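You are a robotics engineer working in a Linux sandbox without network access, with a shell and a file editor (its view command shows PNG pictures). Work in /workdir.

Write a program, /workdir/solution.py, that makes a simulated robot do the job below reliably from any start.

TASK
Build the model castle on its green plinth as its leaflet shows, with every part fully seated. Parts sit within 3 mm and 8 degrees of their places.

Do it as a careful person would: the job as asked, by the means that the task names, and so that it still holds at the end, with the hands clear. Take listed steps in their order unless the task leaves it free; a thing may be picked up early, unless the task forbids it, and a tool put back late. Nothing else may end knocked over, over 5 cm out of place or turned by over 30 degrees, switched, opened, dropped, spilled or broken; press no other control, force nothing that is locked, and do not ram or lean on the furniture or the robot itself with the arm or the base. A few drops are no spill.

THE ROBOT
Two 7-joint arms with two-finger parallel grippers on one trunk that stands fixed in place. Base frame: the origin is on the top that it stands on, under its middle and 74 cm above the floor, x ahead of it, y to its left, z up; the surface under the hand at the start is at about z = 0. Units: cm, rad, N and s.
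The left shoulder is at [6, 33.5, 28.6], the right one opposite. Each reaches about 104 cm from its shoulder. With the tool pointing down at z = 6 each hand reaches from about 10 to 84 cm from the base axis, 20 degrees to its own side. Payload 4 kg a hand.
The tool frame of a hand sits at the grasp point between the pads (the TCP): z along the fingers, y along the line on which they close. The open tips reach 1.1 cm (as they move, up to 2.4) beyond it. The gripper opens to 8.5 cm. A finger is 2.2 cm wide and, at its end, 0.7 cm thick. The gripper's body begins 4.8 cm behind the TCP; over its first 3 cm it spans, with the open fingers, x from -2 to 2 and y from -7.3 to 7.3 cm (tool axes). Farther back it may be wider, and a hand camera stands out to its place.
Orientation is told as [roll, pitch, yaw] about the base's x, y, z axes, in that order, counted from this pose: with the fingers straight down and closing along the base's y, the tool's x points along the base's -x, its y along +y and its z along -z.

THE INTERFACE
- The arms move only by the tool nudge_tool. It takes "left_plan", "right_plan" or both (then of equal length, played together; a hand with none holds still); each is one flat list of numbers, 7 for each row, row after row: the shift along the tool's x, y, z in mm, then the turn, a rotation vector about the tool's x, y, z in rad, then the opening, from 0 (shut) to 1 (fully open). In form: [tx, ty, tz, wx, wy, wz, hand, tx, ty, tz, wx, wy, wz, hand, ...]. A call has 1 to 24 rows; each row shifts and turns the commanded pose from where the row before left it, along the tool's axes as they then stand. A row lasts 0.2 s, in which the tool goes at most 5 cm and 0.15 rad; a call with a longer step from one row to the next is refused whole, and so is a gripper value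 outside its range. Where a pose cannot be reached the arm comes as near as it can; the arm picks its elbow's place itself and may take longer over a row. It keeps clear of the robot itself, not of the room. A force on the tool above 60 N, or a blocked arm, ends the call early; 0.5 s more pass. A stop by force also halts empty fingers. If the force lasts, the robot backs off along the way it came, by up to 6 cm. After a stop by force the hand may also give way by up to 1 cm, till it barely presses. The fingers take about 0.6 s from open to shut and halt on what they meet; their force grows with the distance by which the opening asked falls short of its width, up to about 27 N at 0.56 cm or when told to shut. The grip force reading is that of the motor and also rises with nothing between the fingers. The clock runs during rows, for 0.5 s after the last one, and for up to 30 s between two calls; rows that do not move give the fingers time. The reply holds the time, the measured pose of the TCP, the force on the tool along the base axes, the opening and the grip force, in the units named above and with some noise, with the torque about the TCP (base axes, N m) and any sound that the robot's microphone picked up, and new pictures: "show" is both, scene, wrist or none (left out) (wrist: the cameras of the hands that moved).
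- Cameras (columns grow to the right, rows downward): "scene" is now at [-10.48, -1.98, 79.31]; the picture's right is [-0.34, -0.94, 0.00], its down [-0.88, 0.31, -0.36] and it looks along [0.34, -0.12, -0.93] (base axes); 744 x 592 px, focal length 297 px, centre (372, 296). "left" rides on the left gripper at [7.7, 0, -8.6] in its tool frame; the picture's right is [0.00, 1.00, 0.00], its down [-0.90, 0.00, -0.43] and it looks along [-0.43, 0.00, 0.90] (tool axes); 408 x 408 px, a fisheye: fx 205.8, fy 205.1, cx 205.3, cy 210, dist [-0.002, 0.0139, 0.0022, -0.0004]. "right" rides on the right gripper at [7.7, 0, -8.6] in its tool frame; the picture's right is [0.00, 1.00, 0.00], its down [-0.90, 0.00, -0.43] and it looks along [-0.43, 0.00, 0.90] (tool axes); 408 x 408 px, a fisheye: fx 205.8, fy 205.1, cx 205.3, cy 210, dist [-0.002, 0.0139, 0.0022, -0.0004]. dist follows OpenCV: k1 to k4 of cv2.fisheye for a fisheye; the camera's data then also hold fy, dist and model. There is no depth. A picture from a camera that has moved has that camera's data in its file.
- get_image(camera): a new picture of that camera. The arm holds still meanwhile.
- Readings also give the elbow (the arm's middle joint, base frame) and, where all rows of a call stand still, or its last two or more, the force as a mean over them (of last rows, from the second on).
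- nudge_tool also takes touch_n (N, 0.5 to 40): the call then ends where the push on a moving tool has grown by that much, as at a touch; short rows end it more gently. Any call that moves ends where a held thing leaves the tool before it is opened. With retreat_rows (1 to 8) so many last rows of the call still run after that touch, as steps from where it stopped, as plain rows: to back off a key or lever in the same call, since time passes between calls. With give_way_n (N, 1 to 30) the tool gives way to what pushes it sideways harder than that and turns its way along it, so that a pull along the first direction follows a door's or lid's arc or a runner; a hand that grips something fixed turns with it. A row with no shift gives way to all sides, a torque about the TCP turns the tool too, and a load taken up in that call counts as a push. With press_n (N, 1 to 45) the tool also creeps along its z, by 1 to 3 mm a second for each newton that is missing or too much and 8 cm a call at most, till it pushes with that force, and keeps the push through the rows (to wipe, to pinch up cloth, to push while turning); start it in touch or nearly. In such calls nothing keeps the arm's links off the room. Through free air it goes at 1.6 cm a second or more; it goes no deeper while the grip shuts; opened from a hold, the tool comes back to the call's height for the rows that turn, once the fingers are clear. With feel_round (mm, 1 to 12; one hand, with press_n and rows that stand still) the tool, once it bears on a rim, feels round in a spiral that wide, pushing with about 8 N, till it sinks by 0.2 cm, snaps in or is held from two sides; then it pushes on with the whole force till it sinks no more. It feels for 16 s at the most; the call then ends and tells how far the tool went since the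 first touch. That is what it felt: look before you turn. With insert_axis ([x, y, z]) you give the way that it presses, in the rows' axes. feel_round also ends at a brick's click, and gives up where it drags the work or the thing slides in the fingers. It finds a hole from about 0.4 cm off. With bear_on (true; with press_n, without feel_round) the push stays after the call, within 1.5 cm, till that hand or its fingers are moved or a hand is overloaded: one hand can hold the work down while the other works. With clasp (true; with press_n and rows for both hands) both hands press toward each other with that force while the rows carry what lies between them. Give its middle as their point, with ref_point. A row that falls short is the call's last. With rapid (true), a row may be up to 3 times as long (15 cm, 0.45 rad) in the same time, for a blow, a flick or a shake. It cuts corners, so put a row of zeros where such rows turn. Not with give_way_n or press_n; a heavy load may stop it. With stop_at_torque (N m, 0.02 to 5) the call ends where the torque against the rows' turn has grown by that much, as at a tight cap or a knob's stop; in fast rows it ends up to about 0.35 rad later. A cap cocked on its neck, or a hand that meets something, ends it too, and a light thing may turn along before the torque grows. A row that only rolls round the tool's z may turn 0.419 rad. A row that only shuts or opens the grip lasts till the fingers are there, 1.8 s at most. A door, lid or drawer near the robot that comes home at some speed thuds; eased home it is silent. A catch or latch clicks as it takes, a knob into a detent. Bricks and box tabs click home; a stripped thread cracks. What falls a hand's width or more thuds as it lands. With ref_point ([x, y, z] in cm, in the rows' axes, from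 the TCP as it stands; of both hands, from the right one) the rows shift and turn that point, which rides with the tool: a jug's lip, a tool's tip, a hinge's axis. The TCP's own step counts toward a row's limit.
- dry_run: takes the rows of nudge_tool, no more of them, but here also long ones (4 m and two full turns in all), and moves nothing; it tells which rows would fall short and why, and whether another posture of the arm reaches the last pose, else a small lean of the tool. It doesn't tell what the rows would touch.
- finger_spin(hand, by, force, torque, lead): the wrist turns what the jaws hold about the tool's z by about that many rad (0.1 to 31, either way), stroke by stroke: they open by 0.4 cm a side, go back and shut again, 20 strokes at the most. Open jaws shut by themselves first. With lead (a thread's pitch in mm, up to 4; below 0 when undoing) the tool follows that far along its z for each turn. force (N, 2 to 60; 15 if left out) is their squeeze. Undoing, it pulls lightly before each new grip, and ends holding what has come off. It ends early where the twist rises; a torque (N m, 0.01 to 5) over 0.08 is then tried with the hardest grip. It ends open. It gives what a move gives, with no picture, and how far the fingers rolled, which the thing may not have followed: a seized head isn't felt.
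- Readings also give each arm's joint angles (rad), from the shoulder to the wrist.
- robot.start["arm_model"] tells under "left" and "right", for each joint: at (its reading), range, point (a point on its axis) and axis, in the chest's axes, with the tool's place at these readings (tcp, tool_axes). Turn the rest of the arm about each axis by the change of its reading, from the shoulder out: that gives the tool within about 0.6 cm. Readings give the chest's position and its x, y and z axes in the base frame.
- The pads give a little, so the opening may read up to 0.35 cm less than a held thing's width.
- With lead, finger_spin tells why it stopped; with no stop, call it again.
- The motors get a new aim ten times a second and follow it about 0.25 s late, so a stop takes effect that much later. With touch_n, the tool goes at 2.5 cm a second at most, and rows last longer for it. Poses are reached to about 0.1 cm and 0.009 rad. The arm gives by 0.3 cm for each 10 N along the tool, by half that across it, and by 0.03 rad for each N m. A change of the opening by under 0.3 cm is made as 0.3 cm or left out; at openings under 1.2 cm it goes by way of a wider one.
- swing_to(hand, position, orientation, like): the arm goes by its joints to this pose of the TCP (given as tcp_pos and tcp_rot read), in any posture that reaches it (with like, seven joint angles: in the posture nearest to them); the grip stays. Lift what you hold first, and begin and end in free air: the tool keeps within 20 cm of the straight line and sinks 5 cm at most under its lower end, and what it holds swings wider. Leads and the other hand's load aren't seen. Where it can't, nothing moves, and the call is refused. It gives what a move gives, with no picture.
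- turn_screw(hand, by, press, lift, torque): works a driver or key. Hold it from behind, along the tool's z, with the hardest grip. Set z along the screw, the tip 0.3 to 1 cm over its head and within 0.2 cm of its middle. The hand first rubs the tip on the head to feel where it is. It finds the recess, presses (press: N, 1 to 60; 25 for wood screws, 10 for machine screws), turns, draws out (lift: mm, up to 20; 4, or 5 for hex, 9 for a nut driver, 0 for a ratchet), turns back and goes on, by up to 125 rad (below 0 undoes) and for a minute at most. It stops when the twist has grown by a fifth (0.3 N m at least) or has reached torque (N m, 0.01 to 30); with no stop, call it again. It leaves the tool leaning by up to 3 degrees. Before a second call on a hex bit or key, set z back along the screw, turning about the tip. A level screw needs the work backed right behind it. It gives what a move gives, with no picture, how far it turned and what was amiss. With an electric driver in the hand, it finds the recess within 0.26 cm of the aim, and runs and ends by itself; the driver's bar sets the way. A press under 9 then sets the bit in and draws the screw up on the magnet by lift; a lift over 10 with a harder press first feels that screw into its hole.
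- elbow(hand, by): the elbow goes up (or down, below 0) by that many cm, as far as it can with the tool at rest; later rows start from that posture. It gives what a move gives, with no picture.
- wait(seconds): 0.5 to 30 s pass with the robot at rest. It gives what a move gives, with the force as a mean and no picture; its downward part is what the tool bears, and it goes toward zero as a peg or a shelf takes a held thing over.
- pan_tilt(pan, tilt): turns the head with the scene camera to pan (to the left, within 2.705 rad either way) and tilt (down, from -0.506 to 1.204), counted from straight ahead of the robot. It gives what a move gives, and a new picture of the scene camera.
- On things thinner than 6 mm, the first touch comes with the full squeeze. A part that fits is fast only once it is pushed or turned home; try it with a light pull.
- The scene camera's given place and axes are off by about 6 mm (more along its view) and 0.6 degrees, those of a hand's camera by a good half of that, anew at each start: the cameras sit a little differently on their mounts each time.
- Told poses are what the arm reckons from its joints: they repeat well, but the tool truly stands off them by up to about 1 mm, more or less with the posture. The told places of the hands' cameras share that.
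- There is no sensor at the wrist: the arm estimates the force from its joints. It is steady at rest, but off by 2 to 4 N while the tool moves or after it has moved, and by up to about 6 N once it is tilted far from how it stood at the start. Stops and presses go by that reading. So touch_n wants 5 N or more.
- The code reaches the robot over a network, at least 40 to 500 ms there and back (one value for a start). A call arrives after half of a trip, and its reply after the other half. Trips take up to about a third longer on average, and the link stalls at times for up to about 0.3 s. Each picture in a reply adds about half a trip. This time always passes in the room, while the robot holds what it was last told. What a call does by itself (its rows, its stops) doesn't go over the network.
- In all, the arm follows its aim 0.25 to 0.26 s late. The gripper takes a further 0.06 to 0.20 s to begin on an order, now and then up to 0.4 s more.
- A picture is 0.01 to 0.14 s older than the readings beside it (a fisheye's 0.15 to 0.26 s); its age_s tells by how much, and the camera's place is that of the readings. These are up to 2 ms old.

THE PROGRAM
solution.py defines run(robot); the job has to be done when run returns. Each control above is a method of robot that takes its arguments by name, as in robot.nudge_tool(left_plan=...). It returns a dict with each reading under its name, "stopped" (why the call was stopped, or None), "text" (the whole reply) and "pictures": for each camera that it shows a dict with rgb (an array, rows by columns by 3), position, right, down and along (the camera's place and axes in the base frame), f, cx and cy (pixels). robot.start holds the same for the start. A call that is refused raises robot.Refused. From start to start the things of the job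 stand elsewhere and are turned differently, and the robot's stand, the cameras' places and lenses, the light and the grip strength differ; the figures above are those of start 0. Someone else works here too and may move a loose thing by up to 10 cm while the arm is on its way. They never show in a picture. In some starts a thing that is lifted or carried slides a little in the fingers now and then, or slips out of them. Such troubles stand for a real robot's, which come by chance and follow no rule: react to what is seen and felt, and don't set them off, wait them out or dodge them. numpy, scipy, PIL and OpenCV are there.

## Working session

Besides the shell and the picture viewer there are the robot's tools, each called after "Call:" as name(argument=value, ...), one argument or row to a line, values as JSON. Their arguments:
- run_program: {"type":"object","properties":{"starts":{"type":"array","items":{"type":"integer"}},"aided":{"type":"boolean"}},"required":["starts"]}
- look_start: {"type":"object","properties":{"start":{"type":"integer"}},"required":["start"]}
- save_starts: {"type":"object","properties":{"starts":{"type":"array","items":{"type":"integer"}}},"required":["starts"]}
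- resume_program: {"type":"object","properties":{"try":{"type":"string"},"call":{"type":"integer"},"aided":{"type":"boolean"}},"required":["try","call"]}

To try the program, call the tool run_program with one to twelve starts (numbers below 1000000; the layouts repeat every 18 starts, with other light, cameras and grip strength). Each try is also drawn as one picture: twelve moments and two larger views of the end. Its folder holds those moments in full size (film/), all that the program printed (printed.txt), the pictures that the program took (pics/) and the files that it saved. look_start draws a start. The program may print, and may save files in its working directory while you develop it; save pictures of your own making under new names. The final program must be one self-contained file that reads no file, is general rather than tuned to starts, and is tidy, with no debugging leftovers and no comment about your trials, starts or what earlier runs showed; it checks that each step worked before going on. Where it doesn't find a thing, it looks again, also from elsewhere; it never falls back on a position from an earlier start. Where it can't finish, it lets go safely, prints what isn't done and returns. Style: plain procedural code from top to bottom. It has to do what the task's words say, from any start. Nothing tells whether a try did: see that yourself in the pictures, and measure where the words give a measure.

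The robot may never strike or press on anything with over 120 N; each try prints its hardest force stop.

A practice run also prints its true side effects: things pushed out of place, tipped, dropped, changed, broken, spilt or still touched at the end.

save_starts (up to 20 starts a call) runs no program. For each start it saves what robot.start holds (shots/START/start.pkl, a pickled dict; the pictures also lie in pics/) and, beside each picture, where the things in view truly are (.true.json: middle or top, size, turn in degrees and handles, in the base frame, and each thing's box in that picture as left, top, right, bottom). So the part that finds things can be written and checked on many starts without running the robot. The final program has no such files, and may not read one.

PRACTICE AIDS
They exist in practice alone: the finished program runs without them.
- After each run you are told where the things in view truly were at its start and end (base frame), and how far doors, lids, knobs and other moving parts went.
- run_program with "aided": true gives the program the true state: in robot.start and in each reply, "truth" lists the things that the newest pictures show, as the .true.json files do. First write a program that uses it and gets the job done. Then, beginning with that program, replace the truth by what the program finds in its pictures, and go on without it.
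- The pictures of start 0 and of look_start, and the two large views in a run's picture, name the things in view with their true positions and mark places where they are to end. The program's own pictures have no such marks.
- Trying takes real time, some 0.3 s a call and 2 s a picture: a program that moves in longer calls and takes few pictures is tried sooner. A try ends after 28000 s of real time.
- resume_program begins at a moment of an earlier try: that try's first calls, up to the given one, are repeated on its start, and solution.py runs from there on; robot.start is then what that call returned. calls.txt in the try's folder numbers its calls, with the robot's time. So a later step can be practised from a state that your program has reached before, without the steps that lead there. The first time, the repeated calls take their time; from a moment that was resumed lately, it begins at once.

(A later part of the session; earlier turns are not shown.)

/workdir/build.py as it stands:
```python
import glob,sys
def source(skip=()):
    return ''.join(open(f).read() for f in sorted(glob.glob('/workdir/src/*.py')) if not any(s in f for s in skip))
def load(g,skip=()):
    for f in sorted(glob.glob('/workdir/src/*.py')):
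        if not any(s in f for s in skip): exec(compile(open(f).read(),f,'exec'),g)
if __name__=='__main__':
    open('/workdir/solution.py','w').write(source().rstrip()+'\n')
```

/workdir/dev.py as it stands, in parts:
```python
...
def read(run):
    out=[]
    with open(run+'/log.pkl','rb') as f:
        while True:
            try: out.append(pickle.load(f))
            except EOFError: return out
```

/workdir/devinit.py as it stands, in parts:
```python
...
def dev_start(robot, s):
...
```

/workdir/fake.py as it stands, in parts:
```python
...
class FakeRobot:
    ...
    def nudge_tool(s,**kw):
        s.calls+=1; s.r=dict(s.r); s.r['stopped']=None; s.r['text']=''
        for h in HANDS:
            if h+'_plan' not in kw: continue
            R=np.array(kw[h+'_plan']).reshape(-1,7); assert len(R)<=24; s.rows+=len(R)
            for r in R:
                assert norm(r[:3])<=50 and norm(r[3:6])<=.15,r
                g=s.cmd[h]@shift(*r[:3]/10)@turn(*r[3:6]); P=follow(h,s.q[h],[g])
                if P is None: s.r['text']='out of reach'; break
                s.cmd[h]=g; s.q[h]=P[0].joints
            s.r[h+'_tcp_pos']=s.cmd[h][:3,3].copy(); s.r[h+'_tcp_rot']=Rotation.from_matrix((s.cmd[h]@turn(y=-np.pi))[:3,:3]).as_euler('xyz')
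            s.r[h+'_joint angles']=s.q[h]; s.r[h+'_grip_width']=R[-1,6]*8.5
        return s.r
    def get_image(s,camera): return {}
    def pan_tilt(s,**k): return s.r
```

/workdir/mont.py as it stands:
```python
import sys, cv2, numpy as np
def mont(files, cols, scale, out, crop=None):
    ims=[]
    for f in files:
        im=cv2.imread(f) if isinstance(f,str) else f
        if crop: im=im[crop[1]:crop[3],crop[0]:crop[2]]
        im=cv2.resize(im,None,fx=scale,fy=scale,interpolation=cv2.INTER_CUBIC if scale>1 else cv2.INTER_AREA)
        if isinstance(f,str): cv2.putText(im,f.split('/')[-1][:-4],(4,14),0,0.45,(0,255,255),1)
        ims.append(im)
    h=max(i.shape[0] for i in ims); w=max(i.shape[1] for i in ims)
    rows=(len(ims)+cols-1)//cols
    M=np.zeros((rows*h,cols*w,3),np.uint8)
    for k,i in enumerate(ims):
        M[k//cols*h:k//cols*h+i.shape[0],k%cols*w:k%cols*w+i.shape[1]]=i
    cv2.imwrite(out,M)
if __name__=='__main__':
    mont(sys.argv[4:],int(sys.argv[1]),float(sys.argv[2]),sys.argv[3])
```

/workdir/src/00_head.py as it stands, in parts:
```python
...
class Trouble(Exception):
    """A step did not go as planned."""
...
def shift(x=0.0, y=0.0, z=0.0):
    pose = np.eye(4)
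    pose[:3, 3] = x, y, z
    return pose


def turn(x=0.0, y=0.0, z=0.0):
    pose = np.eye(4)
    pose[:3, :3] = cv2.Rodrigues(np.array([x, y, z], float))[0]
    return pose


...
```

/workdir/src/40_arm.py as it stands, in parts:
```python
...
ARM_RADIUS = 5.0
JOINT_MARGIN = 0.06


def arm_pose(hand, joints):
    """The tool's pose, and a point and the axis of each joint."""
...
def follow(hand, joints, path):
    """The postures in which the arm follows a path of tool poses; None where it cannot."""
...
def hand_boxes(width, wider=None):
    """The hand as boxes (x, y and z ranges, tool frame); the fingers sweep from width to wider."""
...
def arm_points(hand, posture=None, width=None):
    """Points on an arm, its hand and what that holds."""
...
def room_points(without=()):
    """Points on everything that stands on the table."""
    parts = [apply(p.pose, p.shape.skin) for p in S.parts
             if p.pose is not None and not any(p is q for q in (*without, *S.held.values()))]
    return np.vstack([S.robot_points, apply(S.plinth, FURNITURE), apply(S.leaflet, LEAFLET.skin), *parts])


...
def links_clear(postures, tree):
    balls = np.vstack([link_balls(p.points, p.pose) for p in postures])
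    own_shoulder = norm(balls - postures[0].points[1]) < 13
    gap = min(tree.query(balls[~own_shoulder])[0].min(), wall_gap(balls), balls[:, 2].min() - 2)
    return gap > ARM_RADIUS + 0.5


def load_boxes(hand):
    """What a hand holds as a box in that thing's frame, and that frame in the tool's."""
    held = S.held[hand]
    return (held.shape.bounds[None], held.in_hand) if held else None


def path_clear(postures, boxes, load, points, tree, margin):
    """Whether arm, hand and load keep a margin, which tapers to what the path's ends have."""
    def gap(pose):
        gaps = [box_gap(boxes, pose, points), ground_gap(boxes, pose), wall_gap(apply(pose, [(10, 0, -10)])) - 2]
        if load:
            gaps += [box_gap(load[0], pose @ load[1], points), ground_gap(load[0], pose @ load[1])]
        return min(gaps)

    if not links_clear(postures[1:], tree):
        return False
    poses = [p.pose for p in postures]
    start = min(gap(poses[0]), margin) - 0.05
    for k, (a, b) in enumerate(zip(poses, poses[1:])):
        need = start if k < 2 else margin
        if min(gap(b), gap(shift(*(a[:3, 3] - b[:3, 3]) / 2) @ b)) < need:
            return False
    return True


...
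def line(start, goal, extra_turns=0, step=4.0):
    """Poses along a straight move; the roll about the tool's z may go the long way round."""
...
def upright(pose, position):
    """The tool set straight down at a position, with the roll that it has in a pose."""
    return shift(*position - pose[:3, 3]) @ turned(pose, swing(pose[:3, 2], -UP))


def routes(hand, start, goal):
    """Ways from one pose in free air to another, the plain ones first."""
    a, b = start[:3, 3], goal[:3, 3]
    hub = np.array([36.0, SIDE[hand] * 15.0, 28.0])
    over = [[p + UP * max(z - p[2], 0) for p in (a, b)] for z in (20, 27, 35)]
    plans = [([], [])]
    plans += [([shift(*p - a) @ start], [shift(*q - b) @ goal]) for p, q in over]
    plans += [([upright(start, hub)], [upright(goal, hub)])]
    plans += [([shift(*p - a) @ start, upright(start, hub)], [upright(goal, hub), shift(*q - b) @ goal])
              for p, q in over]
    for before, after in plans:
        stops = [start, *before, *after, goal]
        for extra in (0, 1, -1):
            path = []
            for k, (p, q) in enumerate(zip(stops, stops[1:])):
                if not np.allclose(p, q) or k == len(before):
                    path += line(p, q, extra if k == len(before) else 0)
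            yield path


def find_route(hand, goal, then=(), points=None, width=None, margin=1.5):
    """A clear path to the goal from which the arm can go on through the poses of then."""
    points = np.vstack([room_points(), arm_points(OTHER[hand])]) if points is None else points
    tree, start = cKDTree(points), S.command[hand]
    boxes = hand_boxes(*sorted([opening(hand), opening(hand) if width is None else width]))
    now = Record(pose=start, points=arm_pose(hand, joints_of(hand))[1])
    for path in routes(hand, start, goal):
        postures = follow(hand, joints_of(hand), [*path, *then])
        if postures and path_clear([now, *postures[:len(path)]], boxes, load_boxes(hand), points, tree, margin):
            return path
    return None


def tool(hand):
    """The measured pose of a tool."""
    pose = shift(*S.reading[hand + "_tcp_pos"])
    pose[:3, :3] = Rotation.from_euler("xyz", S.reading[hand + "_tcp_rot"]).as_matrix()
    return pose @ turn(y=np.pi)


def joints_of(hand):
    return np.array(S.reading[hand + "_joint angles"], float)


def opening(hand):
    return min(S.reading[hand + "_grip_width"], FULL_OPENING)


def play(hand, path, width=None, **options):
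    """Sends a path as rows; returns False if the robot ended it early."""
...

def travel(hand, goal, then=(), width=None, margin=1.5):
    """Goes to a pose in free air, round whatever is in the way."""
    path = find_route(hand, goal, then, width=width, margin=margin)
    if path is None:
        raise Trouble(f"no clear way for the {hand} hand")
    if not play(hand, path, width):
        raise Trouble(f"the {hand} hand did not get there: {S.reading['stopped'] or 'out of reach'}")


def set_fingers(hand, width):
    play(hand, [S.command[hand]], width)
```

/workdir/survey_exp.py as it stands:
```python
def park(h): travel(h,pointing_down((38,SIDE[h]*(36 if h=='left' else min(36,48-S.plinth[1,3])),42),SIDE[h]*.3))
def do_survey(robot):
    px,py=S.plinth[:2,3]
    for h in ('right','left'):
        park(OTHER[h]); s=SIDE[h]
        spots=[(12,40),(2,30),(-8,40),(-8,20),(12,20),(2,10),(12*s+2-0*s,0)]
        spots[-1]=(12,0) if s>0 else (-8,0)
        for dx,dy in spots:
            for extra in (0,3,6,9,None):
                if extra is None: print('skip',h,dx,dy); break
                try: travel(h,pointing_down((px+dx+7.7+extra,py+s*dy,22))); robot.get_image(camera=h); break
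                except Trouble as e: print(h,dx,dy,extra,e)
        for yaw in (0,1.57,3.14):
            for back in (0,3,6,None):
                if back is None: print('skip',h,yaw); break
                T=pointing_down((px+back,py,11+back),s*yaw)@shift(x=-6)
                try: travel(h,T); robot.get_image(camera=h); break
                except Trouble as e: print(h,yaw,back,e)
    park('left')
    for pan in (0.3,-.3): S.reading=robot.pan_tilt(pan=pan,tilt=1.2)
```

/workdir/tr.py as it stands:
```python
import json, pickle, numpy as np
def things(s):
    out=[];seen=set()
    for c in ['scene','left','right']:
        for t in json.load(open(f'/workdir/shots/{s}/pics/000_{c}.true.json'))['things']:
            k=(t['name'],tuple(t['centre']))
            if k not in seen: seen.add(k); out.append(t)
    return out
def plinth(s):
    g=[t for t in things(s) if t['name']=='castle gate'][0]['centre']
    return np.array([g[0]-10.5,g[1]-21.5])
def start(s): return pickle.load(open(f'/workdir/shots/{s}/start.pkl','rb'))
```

```bash
cd /workdir; python3 - <<'E'
s=open('src/40_arm.py').read()
s=s.replace('''JOINT_MARGIN = 0.06
''','''JOINT_MARGIN = 0.08
HOME_JOINTS = np.array([0.55, 0.15, 0.0, 1.85, 0.0, 1.14, 0.0])  # elbow up, tool down, roll in mid-range
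''')
old=s[s.index('def routes('):s.index('def tool(')]
new='''def routes(hand, start, goal):
    """Ways from one pose in free air to another, the plain ones first."""
    a, b, hub = start[:3, 3], goal[:3, 3], home(hand).pose[:3, 3]
    over = [[p + UP * max(z - p[2], 0) for p in (a, b)] for z in (20, 27, 35)]
    plans = [([], [])]
    plans += [([shift(*p - a) @ start], [shift(*q - b) @ goal]) for p, q in over]
    plans += [([upright(start, hub)], [upright(goal, hub)])]
    plans += [([shift(*p - a) @ start, upright(start, hub)], [upright(goal, hub), shift(*q - b) @ goal])
              for p, q in over[::2]]
    for before, after in plans:
        stops = [start, *before, *after, goal]
        for extra in (0, 1, -1):
            path = []
            for k, (p, q) in enumerate(zip(stops, stops[1:])):
                if not np.allclose(p, q) or k == len(before):
                    path += line(p, q, extra if k == len(before) else 0)
            yield path


def posture_at(hand, joints):
    pose, points, _ = arm_pose(hand, joints)
    return Record(joints=joints, pose=pose, points=points)


def home(hand):
    return posture_at(hand, HOME_JOINTS)


def find_route(hand, goal, then=(), width=None, margin=1.5, tidy=True):
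    """A clear path to the goal from which the arm can go on through the poses of then."""
    points = np.vstack([room_points(), arm_points(OTHER[hand])])
    tree, now = cKDTree(points), posture_at(hand, joints_of(hand))
    now.pose = S.command[hand]
    boxes = hand_boxes(*sorted([opening(hand), opening(hand) if width is None else width]))
    for path in routes(hand, now.pose, goal):
        postures = follow(hand, now.joints, [*path, *then])
        if not postures or tidy and abs(postures[-1].joints[2]) > 1.2 or not links_clear(postures, tree):
            continue
        if path_clear([now.pose, *path], boxes, load_boxes(hand), points, margin):
            return path
    return None


'''
s=s.replace(old,new)
s=s.replace('def path_clear(postures, boxes, load, points, tree, margin):\n    """Whether arm, hand and load keep a margin, which tapers to what the path\'s ends have."""','def path_clear(poses, boxes, load, points, margin):\n    """Whether hand and load keep a margin; at first no more than they begin with."""')
s=s.replace('''    if not links_clear(postures[1:], tree):
        return False
    poses = [p.pose for p in postures]
''','')
old=s[s.index('def travel('):s.index('def set_fingers(')]
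new='''def go_home(hand):
    """Brings an arm back to the posture that all plans start from."""
    goal, start = home(hand).pose, S.command[hand]
    for stop in (goal, upright(start, goal[:3, 3]), *[shift(z=max(z - start[2, 3], 0)) @ start for z in (30, 22)]):
        path = find_route(hand, stop, tidy=False)
        if path and play(hand, path):
            break
    if abs(joints_of(hand) - HOME_JOINTS).max() > 0.15:
        tree = cKDTree(np.vstack([room_points(), arm_points(OTHER[hand])]))
        if not links_clear([posture_at(hand, q) for q in np.linspace(joints_of(hand), HOME_JOINTS, 12)], tree):
            S.reading = S.robot.elbow(hand=hand, by=30)
        angles = Rotation.from_matrix((goal @ turn(y=-np.pi))[:3, :3]).as_euler("xyz")
        S.reading = S.robot.swing_to(hand=hand, position=goal[:3, 3].tolist(), orientation=angles.tolist(),
                                     like=HOME_JOINTS.tolist())
        S.command[hand] = tool(hand)


def travel(hand, goal, then=(), width=None, margin=1.5):
    """Goes to a pose in free air, round whatever is in the way."""
    path = find_route(hand, goal, then, width, margin)
    if path is None:
        go_home(hand)
        path = find_route(hand, goal, then, width, margin, tidy=False)
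    if path is None:
        raise Trouble(f"no clear way for the {hand} hand")
    if not play(hand, path, width):
        raise Trouble(f"the {hand} hand did not get there: {S.reading['stopped'] or 'out of reach'}")


'''
s=s.replace(old,new)
open('src/40_arm.py','w').write(s)
s=open('fake.py').read()
s=s.replace("    def get_image(","""    def swing_to(s,hand,position,orientation,like):
        h=hand; s.swings=getattr(s,'swings',0)+1; s.calls+=1; s.r=dict(s.r)
        s.q[h]=np.array(like); s.cmd[h]=arm_pose(h,s.q[h])[0]; s.r[h+'_tcp_pos']=np.array(position); s.r[h+'_tcp_rot']=orientation; s.r[h+'_joint angles']=s.q[h]; return s.r
    def elbow(s,**k): print('ELBOW'); return s.r
    def get_image(""")
open('fake.py','w').write(s)
s=open('survey_exp.py').read().replace('11+back','13+back')
open('survey_exp.py','w').write(s)
E
cat > t1.py <<'E'
import build,time; build.load(globals()); exec(open('devinit.py').read()); exec(open('fake.py').read()); exec(open('survey_exp.py').read())
for s in range(18):
    t=time.time(); r=FakeRobot(s); dev_start(r,s); print('--',s,S.plinth[:2,3],end=' ')
    try: do_survey(r)
    except Trouble as e: print('FAIL',e)
    print(r.calls,r.rows,getattr(r,'swings',0),round(time.time()-t,1))
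E
python3 t1.py
```

```text
-- 0 [30.5 -8.5] left -8 40 0 no clear way for the left hand
left -8 40 3 no clear way for the left hand
left -8 40 6 no clear way for the left hand
left -8 40 9 no clear way for the left hand
skip left -8 40
31 375 1 3.8
-- 1 [30.5 -3.5] 32 513 0 2.4
-- 2 [30.5  1.5] 27 343 0 1.5
-- 3 [30.5  1.5] 38 593 2 3.1
-- 4 [30.5 11.5] 36 473 2 2.9
-- 5 [30.5 -3.5] 33 516 0 2.0
-- 6 [25.5  1.5] right 2 30 0 no clear way for the right hand
right 2 30 3 no clear way for the right hand
left 2 30 0 no clear way for the left hand
left 2 30 3 no clear way for the left hand
45 628 4 5.6
-- 7 [25.5 11.5] 31 471 0 2.5
-- 8 [25.5 16.5] left 3.14 0 the left hand did not get there: out of reach
35 451 1 2.3
-- 9 [25.5  6.5] 35 467 2 2.8
-- 10 [30.5 -8.5] left -8 40 0 no clear way for the left hand
left -8 40 3 no clear way for the left hand
left -8 40 6 no clear way for the left hand
left -8 40 9 no clear way for the left hand
skip left -8 40
32 379 1 3.8
-- 11 [30.5  1.5] 34 424 2 2.6
-- 12 [25.5 -3.5] right 2 30 0 no clear way for the right hand
right 2 30 3 no clear way for the right hand
36 511 2 3.3
-- 13 [30.5 11.5] 34 417 2 2.8
-- 14 [30.5  1.5] right 2 30 0 no clear way for the right hand
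38 480 3 3.4
-- 15 [30.5 11.5] left -8 20 0 no clear way for the left hand
left -8 20 3 no clear way for the left hand
left -8 20 6 no clear way for the left hand
left -8 20 9 no clear way for the left hand
skip left -8 20
37 478 1 4.4
-- 16 [30.5  1.5] 33 527 0 2.5
-- 17 [30.5 11.5] 38 510 3 2.9
```

```bash
cd /workdir; sed -i 's/py+s\*dy,22)))/py+s*dy,22),s*.45)@shift(0,0,0))/; s/for yaw in (0,1.57,3.14)/for yaw in (0.3,1.7,3.14)/' survey_exp.py; sed -i 's/P=follow(h,s.q\[h\],\[g\])/globals().update(JOINT_MARGIN=0); P=follow(h,s.q[h],[g]); globals().update(JOINT_MARGIN=.08)/' fake.py; python3 t1.py | head -30
cat > solution.py <<'E'
import sys,os; sys.path.insert(0,'/workdir')
import build, dev, pickle; build.load(globals()); exec(open('/workdir/devinit.py').read()); exec(open('/workdir/survey_exp.py').read())
def run(robot):
    import time; t=time.time()
    s=int(os.getcwd().split('start')[-1]); robot=dev.Log(robot); dev_start(robot,s%18); do_survey(robot); print('real',time.time()-t)
E
```

```text
-- 0 [30.5 -8.5] 27 254 1 1.4
-- 1 [30.5 -3.5] right -8 40 0 no clear way for the right hand
right -8 40 3 no clear way for the right hand
right -8 40 6 no clear way for the right hand
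right -8 40 9 no clear way for the right hand
skip right -8 40
28 224 1 3.7
-- 2 [30.5  1.5] left -8 40 0 no clear way for the left hand
left -8 40 3 no clear way for the left hand
left -8 40 6 no clear way for the left hand
27 209 1 2.6
-- 3 [30.5  1.5] left -8 40 0 no clear way for the left hand
left -8 40 3 no clear way for the left hand
29 323 1 3.1
-- 4 [30.5 11.5] 30 380 1 1.8
-- 5 [30.5 -3.5] right -8 40 0 no clear way for the right hand
right -8 40 3 no clear way for the right hand
right -8 40 6 no clear way for the right hand
right -8 40 9 no clear way for the right hand
skip right -8 40
27 195 1 3.0
-- 6 [25.5  1.5] 28 259 2 2.2
-- 7 [25.5 11.5] 28 382 0 1.9
-- 8 [25.5 16.5] left 2 30 0 no clear way for the left hand
left 1.7 0 no clear way for the left hand
left 3.14 0 no clear way for the left hand
34 392 2 3.6
-- 9 [25.5  6.5] 31 347 1 2.0
-- 10 [30.5 -8.5] 27 257 1 1.6
-- 11 [30.5  1.5] left -8 40 0 no clear way for the left hand
```

Call:
run_program(
  starts=[18,19,20,21,22,23,24,25,26],
  aided=true,
)

```text
start 18: the program ran to its end; ended at 107 s after 53 calls; force stops 0; side effects: none; picture: runs/011_start18/film.png
truly, at the start (base frame, cm): long castle wall middle [41.5, -30.0, 3.2], turned -90.0 degrees; short castle wall middle [20.4, -21.3, 3.2], turned 90.0 degrees; short castle wall middle [25.7, -27.8, 3.2], turned -35.0 degrees; castle gate middle [41.0, 13.0, 4.2], turned -90.0 degrees; portcullis middle [32.5, -28.5, 4.6], turned -90.0 degrees; gatehouse top middle [47.5, 31.3, 1.3], turned 172.0 degrees; grey tower foot middle [17.1, 30.2, 2.7], turned 0.0 degrees; white turret middle [35.4, 18.0, 3.1], turned -49.0 degrees; blue turret roof middle [33.1, 28.8, 3.0], turned 163.0 degrees; grey tower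 foot middle [45.3, -0.2, 3.1], turned 40.0 degrees; white turret middle [47.5, 20.2, 3.1], turned -174.0 degrees; blue turret roof middle [27.0, 18.6, 3.0], turned 171.0 degrees; castle keep middle [34.2, -35.6, 5.0], turned 18.0 degrees; keep battlement middle [27.7, -47.7, 2.0], turned -160.0 degrees; red flag middle [41.5, -43.6, 3.5], turned -90.0 degrees; castle leaflet middle [62.8, -11.0, 13.3], turned -90.0 degrees
truly, at the end (base frame, cm): long castle wall middle [41.5, -30.0, 3.2], turned -90.0 degrees; short castle wall middle [20.4, -21.3, 3.2], turned 90.0 degrees; short castle wall middle [25.7, -27.8, 3.2], turned -35.0 degrees; castle gate middle [41.0, 13.0, 4.2], turned -90.0 degrees; portcullis middle [32.5, -28.5, 4.6], turned -90.0 degrees; gatehouse top middle [47.5, 31.3, 1.3], turned 172.0 degrees; grey tower foot middle [17.1, 30.2, 2.7], turned 0.0 degrees; white turret middle [35.4, 18.0, 3.1], turned -49.0 degrees; blue turret roof middle [33.1, 28.8, 3.0], turned 163.0 degrees; grey tower foot middle [45.3, -0.2, 3.1], turned 40.0 degrees; white turret middle [47.5, 20.2, 3.1], turned -174.0 degrees; blue turret roof middle [27.0, 18.6, 3.0], turned 171.0 degrees; castle keep middle [34.2, -35.6, 5.0], turned 18.0 degrees; keep battlement middle [27.7, -47.7, 2.0], turned -160.0 degrees
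real 78.50600695610046

start 19: the program ran to its end; ended at 77 s after 50 calls; force stops 0; side effects: none; picture: runs/011_start19/film.png
truly, at the start (base frame, cm): long castle wall middle [41.5, -25.0, 3.2], turned -90.0 degrees; short castle wall middle [19.9, -11.3, 3.2], turned -64.0 degrees; short castle wall middle [30.7, -30.3, 3.2], turned -52.0 degrees; castle gate middle [41.0, 18.0, 4.2], turned -90.0 degrees; portcullis middle [32.5, -23.5, 4.6], turned -90.0 degrees; gatehouse top middle [42.6, 33.4, 2.5], turned 17.0 degrees; grey tower foot middle [16.7, -2.6, 2.8], turned 152.0 degrees; white turret middle [15.5, 6.0, 2.6], turned -100.0 degrees; blue turret roof middle [35.4, 22.3, 3.0], turned 73.0 degrees; grey tower foot middle [45.2, 3.6, 3.1], turned 47.0 degrees; white turret middle [56.7, 26.5, 2.2], turned 121.0 degrees; blue turret roof middle [26.2, 35.6, 2.8], turned 149.0 degrees; castle keep middle [21.5, -30.1, 5.0], turned 12.0 degrees; keep battlement middle [32.1, -40.7, 2.3], turned 98.0 degrees; red flag middle [41.5, -38.5, 3.5], turned -90.0 degrees; castle leaflet middle [61.7, -5.8, 13.3], turned -88.0 degrees
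truly, at the end (base frame, cm): long castle wall middle [41.5, -25.0, 3.2], turned -90.0 degrees; short castle wall middle [19.9, -11.3, 3.2], turned -64.0 degrees; short castle wall middle [30.7, -30.3, 3.2], turned -52.0 degrees; castle gate middle [41.0, 18.0, 4.2], turned -90.0 degrees; portcullis middle [32.5, -23.5, 4.6], turned -90.0 degrees; gatehouse top middle [42.6, 33.4, 2.5], turned 17.0 degrees; grey tower foot middle [16.7, -2.6, 2.8], turned 152.0 degrees; white turret middle [15.5, 6.0, 2.6], turned -100.0 degrees; blue turret roof middle [35.4, 22.3, 3.0], turned 73.0 degrees; grey tower foot middle [45.2, 3.6, 3.1], turned 47.0 degrees; white turret middle [56.7, 26.5, 2.2], turned 121.0 degrees; blue turret roof middle [26.2, 35.6, 2.8], turned 149.0 degrees; castle keep middle [21.5, -30.1, 5.0], turned 12.0 degrees; keep battlement middle [32.1, -40.7, 2.3], turned 98.0 degrees
right -8 40 0 no clear way for the right hand
right -8 40 3 no clear way for the right hand
right -8 40 6 no clear way for the right hand
right -8 40 9 no clear way for the right hand
skip right -8 40
real 61.55486702919006

start 20: the program ran to its end; ended at 107 s after 53 calls; force stops 0; side effects: none; picture: runs/011_start20/film.png
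truly, at the start (base frame, cm): long castle wall middle [45.8, -7.1, 3.2], turned -83.0 degrees; short castle wall middle [16.4, -36.2, 2.8], turned 22.0 degrees; short castle wall middle [18.5, -10.5, 3.2], turned -12.0 degrees; castle gate middle [41.0, 23.0, 4.2], turned -90.0 degrees; portcullis middle [32.5, -18.5, 4.6], turned -90.0 degrees; gatehouse top middle [43.4, 41.2, 2.1], turned 135.0 degrees; grey tower foot middle [16.7, -3.3, 2.8], turned 52.0 degrees; white turret middle [18.7, 27.3, 3.1], turned -131.0 degrees; blue turret roof middle [22.1, 36.5, 3.0], turned 89.0 degrees; grey tower foot middle [46.2, 21.3, 3.1], turned 12.0 degrees; white turret middle [35.4, 27.2, 3.1], turned -56.0 degrees; blue turret roof middle [35.7, 40.8, 2.7], turned -87.0 degrees; castle keep middle [12.8, -19.2, 2.0], turned 51.0 degrees; keep battlement middle [29.5, -37.2, 2.1], turned 94.0 degrees; red flag middle [41.5, -33.5, 3.5], turned -90.0 degrees; castle leaflet middle [62.0, 1.4, 13.3], turned -93.0 degrees
truly, at the end (base frame, cm): long castle wall middle [45.8, -7.1, 3.2], turned -83.0 degrees; short castle wall middle [16.4, -36.2, 2.8], turned 22.0 degrees; short castle wall middle [18.5, -10.5, 3.2], turned -12.0 degrees; castle gate middle [41.0, 23.0, 4.2], turned -90.0 degrees; portcullis middle [32.5, -18.5, 4.6], turned -90.0 degrees; gatehouse top middle [43.4, 41.2, 2.1], turned 135.0 degrees; grey tower foot middle [16.7, -3.3, 2.8], turned 52.0 degrees; white turret middle [18.7, 27.3, 3.1], turned -131.0 degrees; blue turret roof middle [22.1, 36.5, 3.0], turned 89.0 degrees; grey tower foot middle [46.2, 21.3, 3.1], turned 12.0 degrees; white turret middle [35.4, 27.2, 3.1], turned -56.0 degrees; blue turret roof middle [35.7, 40.8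, 2.7], turned -87.0 degrees; castle keep middle [12.8, -19.2, 2.0], turned 51.0 degrees; keep battlement middle [29.5, -37.2, 2.1], turned 94.0 degrees; red flag middle [41.5, -33.5, 3.5], turned -90.0 degrees
left -8 40 0 no clear way for the left hand
left -8 40 3 no clear way for the left hand
left -8 40 6 no clear way for the left hand
real 82.01778721809387

start 21: the program ran to its end; ended at 97 s after 51 calls; force stops 0; side effects: none; picture: runs/011_start21/film.png
truly, at the start (base frame, cm): long castle wall middle [51.4, -15.2, 0.6], turned -90.0 degrees; short castle wall middle [16.5, -4.2, 2.3], turned 103.0 degrees; short castle wall middle [33.9, -39.7, 0.6], turned -6.0 degrees; castle gate middle [41.0, 23.0, 4.2], turned -90.0 degrees; portcullis middle [32.5, -18.5, 4.6], turned -90.0 degrees; gatehouse top middle [50.6, 39.5, 1.3], turned 105.0 degrees; grey tower foot middle [40.8, 40.7, 2.8], turned -124.0 degrees; white turret middle [15.9, 29.0, 2.7], turned 23.0 degrees; blue turret roof middle [20.8, 39.1, 3.0], turned -54.0 degrees; grey tower foot middle [45.3, 10.3, 3.1], turned -105.0 degrees; white turret middle [18.4, 10.3, 3.1], turned -17.0 degrees; blue turret roof middle [31.5, 35.3, 3.0], turned -90.0 degrees; castle keep middle [23.4, -43.2, 2.0], turned 7.0 degrees; keep battlement middle [49.6, -31.2, 2.1], turned -157.0 degrees; red flag middle [41.5, -33.5, 3.5], turned -90.0 degrees; castle leaflet middle [63.4, 1.2, 13.3], turned -89.0 degrees
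truly, at the end (base frame, cm): long castle wall middle [51.4, -15.2, 0.6], turned -90.0 degrees; short castle wall middle [16.5, -4.2, 2.3], turned 103.0 degrees; short castle wall middle [33.9, -39.7, 0.6], turned -6.0 degrees; castle gate middle [41.0, 23.0, 4.2], turned -90.0 degrees; portcullis middle [32.5, -18.5, 4.6], turned -90.0 degrees; gatehouse top middle [50.6, 39.5, 1.3], turned 105.0 degrees; grey tower foot middle [40.8, 40.7, 2.8], turned -124.0 degrees; white turret middle [15.9, 29.0, 2.7], turned 23.0 degrees; blue turret roof middle [20.8, 39.1, 3.0], turned -54.0 degrees; grey tower foot middle [45.3, 10.3, 3.1], turned -105.0 degrees; white turret middle [18.4, 10.3, 3.1], turned -17.0 degrees; blue turret roof middle [31.5, 35.3, 3.0], turned -90.0 degrees; castle keep middle [23.4, -43.2, 2.0], turned 7.0 degrees; keep battlement middle [49.6, -31.2, 2.1], turned -157.0 degrees; red flag middle [41.5, -33.5, 3.5], turned -90.0 degrees
left -8 40 0 no clear way for the left hand
left -8 40 3 no clear way for the left hand
real 75.00157117843628

start 22: the program ran to its end; ended at 107 s after 51 calls; force stops 0; side effects: none; picture: runs/011_start22/film.png
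truly, at the start (base frame, cm): long castle wall middle [42.3, -8.3, 3.2], turned -153.0 degrees; short castle wall middle [15.9, 11.8, 2.8], turned 3.0 degrees; short castle wall middle [38.4, -18.0, 3.2], turned -149.0 degrees; castle gate middle [41.0, 33.0, 4.2], turned -90.0 degrees; portcullis middle [32.5, -8.5, 4.6], turned -90.0 degrees; gatehouse top middle [32.2, 37.0, 2.5], turned -42.0 degrees; grey tower foot middle [18.7, 27.3, 3.1], turned -51.0 degrees; white turret middle [21.3, 37.5, 3.1], turned -144.0 degrees; blue turret roof middle [24.4, 49.4, 3.0], turned 82.0 degrees; grey tower foot middle [43.2, 17.8, 3.1], turned 129.0 degrees; white turret middle [48.5, 40.7, 3.1], turned -55.0 degrees; blue turret roof middle [33.0, 49.3, 3.0], turned 67.0 degrees; castle keep middle [24.2, -25.5, 5.0], turned 165.0 degrees; keep battlement middle [47.6, -20.2, 2.3], turned -21.0 degrees; red flag middle [41.5, -23.6, 3.5], turned -90.0 degrees; castle plinth middle [30.5, 11.5, 2.0], turned -90.0 degrees
truly, at the end (base frame, cm): long castle wall middle [42.3, -8.3, 3.2], turned -153.0 degrees; short castle wall middle [15.9, 11.8, 2.8], turned 3.0 degrees; short castle wall middle [38.4, -18.0, 3.2], turned -149.0 degrees; castle gate middle [41.0, 33.0, 4.2], turned -90.0 degrees; portcullis middle [32.5, -8.5, 4.6], turned -90.0 degrees; gatehouse top middle [32.2, 37.0, 2.5], turned -42.0 degrees; grey tower foot middle [18.7, 27.3, 3.1], turned -51.0 degrees; white turret middle [21.3, 37.5, 3.1], turned -144.0 degrees; blue turret roof middle [24.4, 49.4, 3.0], turned 82.0 degrees; grey tower foot middle [43.2, 17.8, 3.1], turned 129.0 degrees; white turret middle [48.5, 40.7, 3.1], turned -55.0 degrees; blue turret roof middle [33.0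, 49.3, 3.0], turned 67.0 degrees; castle keep middle [24.2, -25.5, 5.0], turned 165.0 degrees; keep battlement middle [47.6, -20.2, 2.3], turned -21.0 degrees; red flag middle [41.5, -23.6, 3.5], turned -90.0 degrees
real 80.2066125869751

start 23: the program ran to its end; ended at 72 s after 48 calls; force stops 0; side effects: none; picture: runs/011_start23/film.png
truly, at the start (base frame, cm): long castle wall middle [47.9, -17.8, 3.2], turned 88.0 degrees; short castle wall middle [18.6, -11.9, 3.2], turned 152.0 degrees; short castle wall middle [17.3, -41.5, 2.3], turned -78.0 degrees; castle gate middle [41.0, 18.0, 4.2], turned -90.0 degrees; portcullis middle [32.5, -23.5, 4.6], turned -90.0 degrees; gatehouse top middle [36.1, 28.4, 2.5], turned 75.0 degrees; grey tower foot middle [15.4, 8.6, 2.6], turned 155.0 degrees; white turret middle [19.4, 21.1, 3.1], turned 150.0 degrees; blue turret roof middle [16.3, 30.9, 2.6], turned -136.0 degrees; grey tower foot middle [33.3, 12.6, 3.1], turned -41.0 degrees; white turret middle [48.4, 28.1, 3.1], turned -6.0 degrees; blue turret roof middle [34.9, 21.1, 3.0], turned -169.0 degrees; castle keep middle [21.4, -32.0, 5.0], turned 61.0 degrees; keep battlement middle [36.8, -42.7, 2.0], turned 71.0 degrees; red flag middle [41.5, -38.5, 3.5], turned -90.0 degrees; castle leaflet middle [63.2, -10.1, 13.3], turned -93.0 degrees
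truly, at the end (base frame, cm): long castle wall middle [47.9, -17.8, 3.2], turned 88.0 degrees; short castle wall middle [18.6, -11.9, 3.2], turned 152.0 degrees; short castle wall middle [17.3, -41.5, 2.3], turned -78.0 degrees; castle gate middle [41.0, 18.0, 4.2], turned -90.0 degrees; portcullis middle [32.5, -23.5, 4.6], turned -90.0 degrees; gatehouse top middle [36.1, 28.4, 2.5], turned 75.0 degrees; grey tower foot middle [15.4, 8.6, 2.6], turned 155.0 degrees; white turret middle [19.4, 21.1, 3.1], turned 150.0 degrees; blue turret roof middle [16.3, 30.9, 2.6], turned -136.0 degrees; grey tower foot middle [33.3, 12.6, 3.1], turned -41.0 degrees; white turret middle [48.4, 28.1, 3.1], turned -6.0 degrees; blue turret roof middle [34.9, 21.1, 3.0], turned -169.0 degrees; castle keep middle [21.4, -32.0, 5.0], turned 61.0 degrees; keep battlement middle [36.8, -42.7, 2.0], turned 71.0 degrees; red flag middle [41.5, -38.5, 3.5], turned -90.0 degrees
right -8 40 0 no clear way for the right hand
right -8 40 3 no clear way for the right hand
right -8 40 6 no clear way for the right hand
right -8 40 9 no clear way for the right hand
skip right -8 40
real 58.908294439315796

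start 24: the program ran to its end; ended at 104 s after 51 calls; force stops 0; side effects: none; picture: runs/011_start24/film.png
truly, at the start (base frame, cm): long castle wall middle [40.7, -12.9, 3.2], turned 65.0 degrees; short castle wall middle [26.9, -39.5, 1.1], turned 109.0 degrees; short castle wall middle [17.5, -38.5, 2.8], turned 109.0 degrees; castle gate middle [36.0, 23.0, 4.2], turned -90.0 degrees; portcullis middle [27.5, -18.5, 4.6], turned -90.0 degrees; gatehouse top middle [41.4, 42.6, 1.3], turned 175.0 degrees; grey tower foot middle [27.0, 37.0, 3.1], turned -96.0 degrees; white turret middle [3.5, 8.6, 2.2], turned -149.0 degrees; blue turret roof middle [22.2, 28.9, 3.0], turned 82.0 degrees; grey tower foot middle [28.7, 18.0, 3.1], turned 131.0 degrees; white turret middle [46.2, 32.6, 2.6], turned 126.0 degrees; blue turret roof middle [30.1, 29.2, 3.0], turned 95.0 degrees; castle keep middle [30.8, -27.2, 5.0], turned 105.0 degrees; keep battlement middle [20.8, -15.8, 2.3], turned -109.0 degrees; red flag middle [36.5, -33.6, 3.5], turned -90.0 degrees; castle leaflet middle [56.2, 5.9, 13.3], turned -90.0 degrees
truly, at the end (base frame, cm): long castle wall middle [40.7, -12.9, 3.2], turned 65.0 degrees; short castle wall middle [26.9, -39.5, 1.1], turned 109.0 degrees; short castle wall middle [17.5, -38.5, 2.8], turned 109.0 degrees; castle gate middle [36.0, 23.0, 4.2], turned -90.0 degrees; portcullis middle [27.5, -18.5, 4.6], turned -90.0 degrees; gatehouse top middle [41.4, 42.6, 1.3], turned 175.0 degrees; grey tower foot middle [27.0, 37.0, 3.1], turned -96.0 degrees; white turret middle [3.5, 8.6, 2.2], turned -149.0 degrees; blue turret roof middle [22.2, 28.9, 3.0], turned 82.0 degrees; grey tower foot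 middle [28.7, 18.0, 3.1], turned 131.0 degrees; white turret middle [46.2, 32.6, 2.6], turned 126.0 degrees; blue turret roof middle [30.1, 29.2, 3.0], turned 95.0 degrees; castle keep middle [30.8, -27.2, 5.0], turned 105.0 degrees; keep battlement middle [20.8, -15.8, 2.3], turned -109.0 degrees; red flag middle [36.5, -33.6, 3.5], turned -90.0 degrees
real 77.35983395576477

start 25: the program ran to its end; ended at 118 s after 55 calls; force stops 0; side effects: none; picture: runs/011_start25/film.png
truly, at the start (base frame, cm): long castle wall middle [36.5, -10.0, 3.2], turned -90.0 degrees; short castle wall middle [15.7, -10.1, 3.2], turned -121.0 degrees; short castle wall middle [19.2, -30.1, 0.6], turned 4.0 degrees; castle gate middle [36.0, 33.0, 4.2], turned -90.0 degrees; portcullis middle [27.5, -8.5, 4.6], turned -90.0 degrees; gatehouse top middle [17.3, 50.5, 2.3], turned 116.0 degrees; grey tower foot middle [10.8, 15.0, 2.6], turned -88.0 degrees; white turret middle [4.4, 6.3, 2.2], turned -136.0 degrees; blue turret roof middle [42.6, 38.6, 3.0], turned -101.0 degrees; grey tower foot middle [27.1, 27.3, 3.1], turned 81.0 degrees; white turret middle [31.8, 47.6, 3.1], turned -48.0 degrees; blue turret roof middle [23.6, 50.6, 2.8], turned 85.0 degrees; castle keep middle [40.1, -32.5, 2.0], turned 176.0 degrees; keep battlement middle [45.5, -19.5, 2.0], turned -152.0 degrees; red flag middle [36.5, -23.6, 3.5], turned -90.0 degrees; castle leaflet middle [57.2, 7.9, 13.3], turned -87.0 degrees
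truly, at the end (base frame, cm): long castle wall middle [36.5, -10.0, 3.2], turned -90.0 degrees; short castle wall middle [15.7, -10.1, 3.2], turned -121.0 degrees; short castle wall middle [19.2, -30.1, 0.6], turned 4.0 degrees; castle gate middle [36.0, 33.0, 4.2], turned -90.0 degrees; portcullis middle [27.5, -8.5, 4.6], turned -90.0 degrees; gatehouse top middle [17.3, 50.5, 2.3], turned 116.0 degrees; grey tower foot middle [10.8, 15.0, 2.6], turned -88.0 degrees; white turret middle [4.4, 6.3, 2.2], turned -136.0 degrees; blue turret roof middle [42.6, 38.6, 3.0], turned -101.0 degrees; grey tower foot middle [27.1, 27.3, 3.1], turned 81.0 degrees; white turret middle [31.8, 47.6, 3.1], turned -48.0 degrees; blue turret roof middle [23.6, 50.6, 2.8], turned 85.0 degrees; castle keep middle [40.1, -32.5, 2.0], turned 176.0 degrees; keep battlement middle [45.5, -19.5, 2.0], turned -152.0 degrees; red flag middle [36.5, -23.6, 3.5], turned -90.0 degrees
left 2 30 0 no clear way for the left hand
left 2 30 3 no clear way for the left hand
real 89.76665878295898

start 26: the program ran to its end; ended at 126 s after 54 calls; force stops 0; side effects: none; picture: runs/011_start26/film.png
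truly, at the start (base frame, cm): long castle wall middle [43.4, 8.7, 3.2], turned -80.0 degrees; short castle wall middle [19.5, -4.6, 3.2], turned -134.0 degrees; short castle wall middle [42.2, -11.0, 3.2], turned 109.0 degrees; castle gate middle [36.0, 38.0, 4.2], turned -90.0 degrees; portcullis middle [27.5, -3.5, 4.6], turned -90.0 degrees; gatehouse top middle [42.2, 39.8, 2.5], turned 105.0 degrees; grey tower foot middle [18.1, 32.0, 3.1], turned 2.0 degrees; white turret middle [22.7, 45.1, 3.1], turned -70.0 degrees; blue turret roof middle [14.2, 52.3, 3.0], turned 63.0 degrees; grey tower foot middle [27.8, 32.8, 3.1], turned -21.0 degrees; white turret middle [4.5, 23.4, 2.2], turned -16.0 degrees; blue turret roof middle [23.2, 56.1, 2.7], turned 118.0 degrees; castle keep middle [13.9, 3.3, 5.0], turned 108.0 degrees; keep battlement middle [12.2, 13.1, 2.1], turned 69.0 degrees; red flag middle [36.5, -18.6, 3.5], turned -90.0 degrees; castle leaflet middle [58.7, 14.3, 13.3], turned -90.0 degrees
truly, at the end (base frame, cm): long castle wall middle [43.4, 8.7, 3.2], turned -80.0 degrees; short castle wall middle [19.5, -4.6, 3.2], turned -134.0 degrees; short castle wall middle [42.2, -11.0, 3.2], turned 109.0 degrees; castle gate middle [36.0, 38.0, 4.2], turned -90.0 degrees; portcullis middle [27.5, -3.5, 4.6], turned -90.0 degrees; gatehouse top middle [42.2, 39.8, 2.5], turned 105.0 degrees; grey tower foot middle [18.1, 32.0, 3.1], turned 2.0 degrees; white turret middle [22.7, 45.1, 3.1], turned -70.0 degrees; blue turret roof middle [14.2, 52.3, 3.0], turned 63.0 degrees; grey tower foot middle [27.8, 32.8, 3.1], turned -21.0 degrees; white turret middle [4.5, 23.4, 2.2], turned -16.0 degrees; blue turret roof middle [23.2, 56.1, 2.7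], turned 118.0 degrees; castle keep middle [13.9, 3.3, 5.0], turned 108.0 degrees; keep battlement middle [12.2, 13.1, 2.1], turned 69.0 degrees; red flag middle [36.5, -18.6, 3.5], turned -90.0 degrees; castle leaflet middle [58.7, 14.3, 13.3], turned -90.0 degrees
left 1.7 0 no clear way for the left hand
left 3.14 0 no clear way for the left hand
real 92.98456716537476
```

```bash
cd /workdir
python3 mont.py 6 0.75 v/a.png $(ls runs/011_start24/pics/*_{right,left}.png | grep -v /000_)
```

```text
(no output)
```

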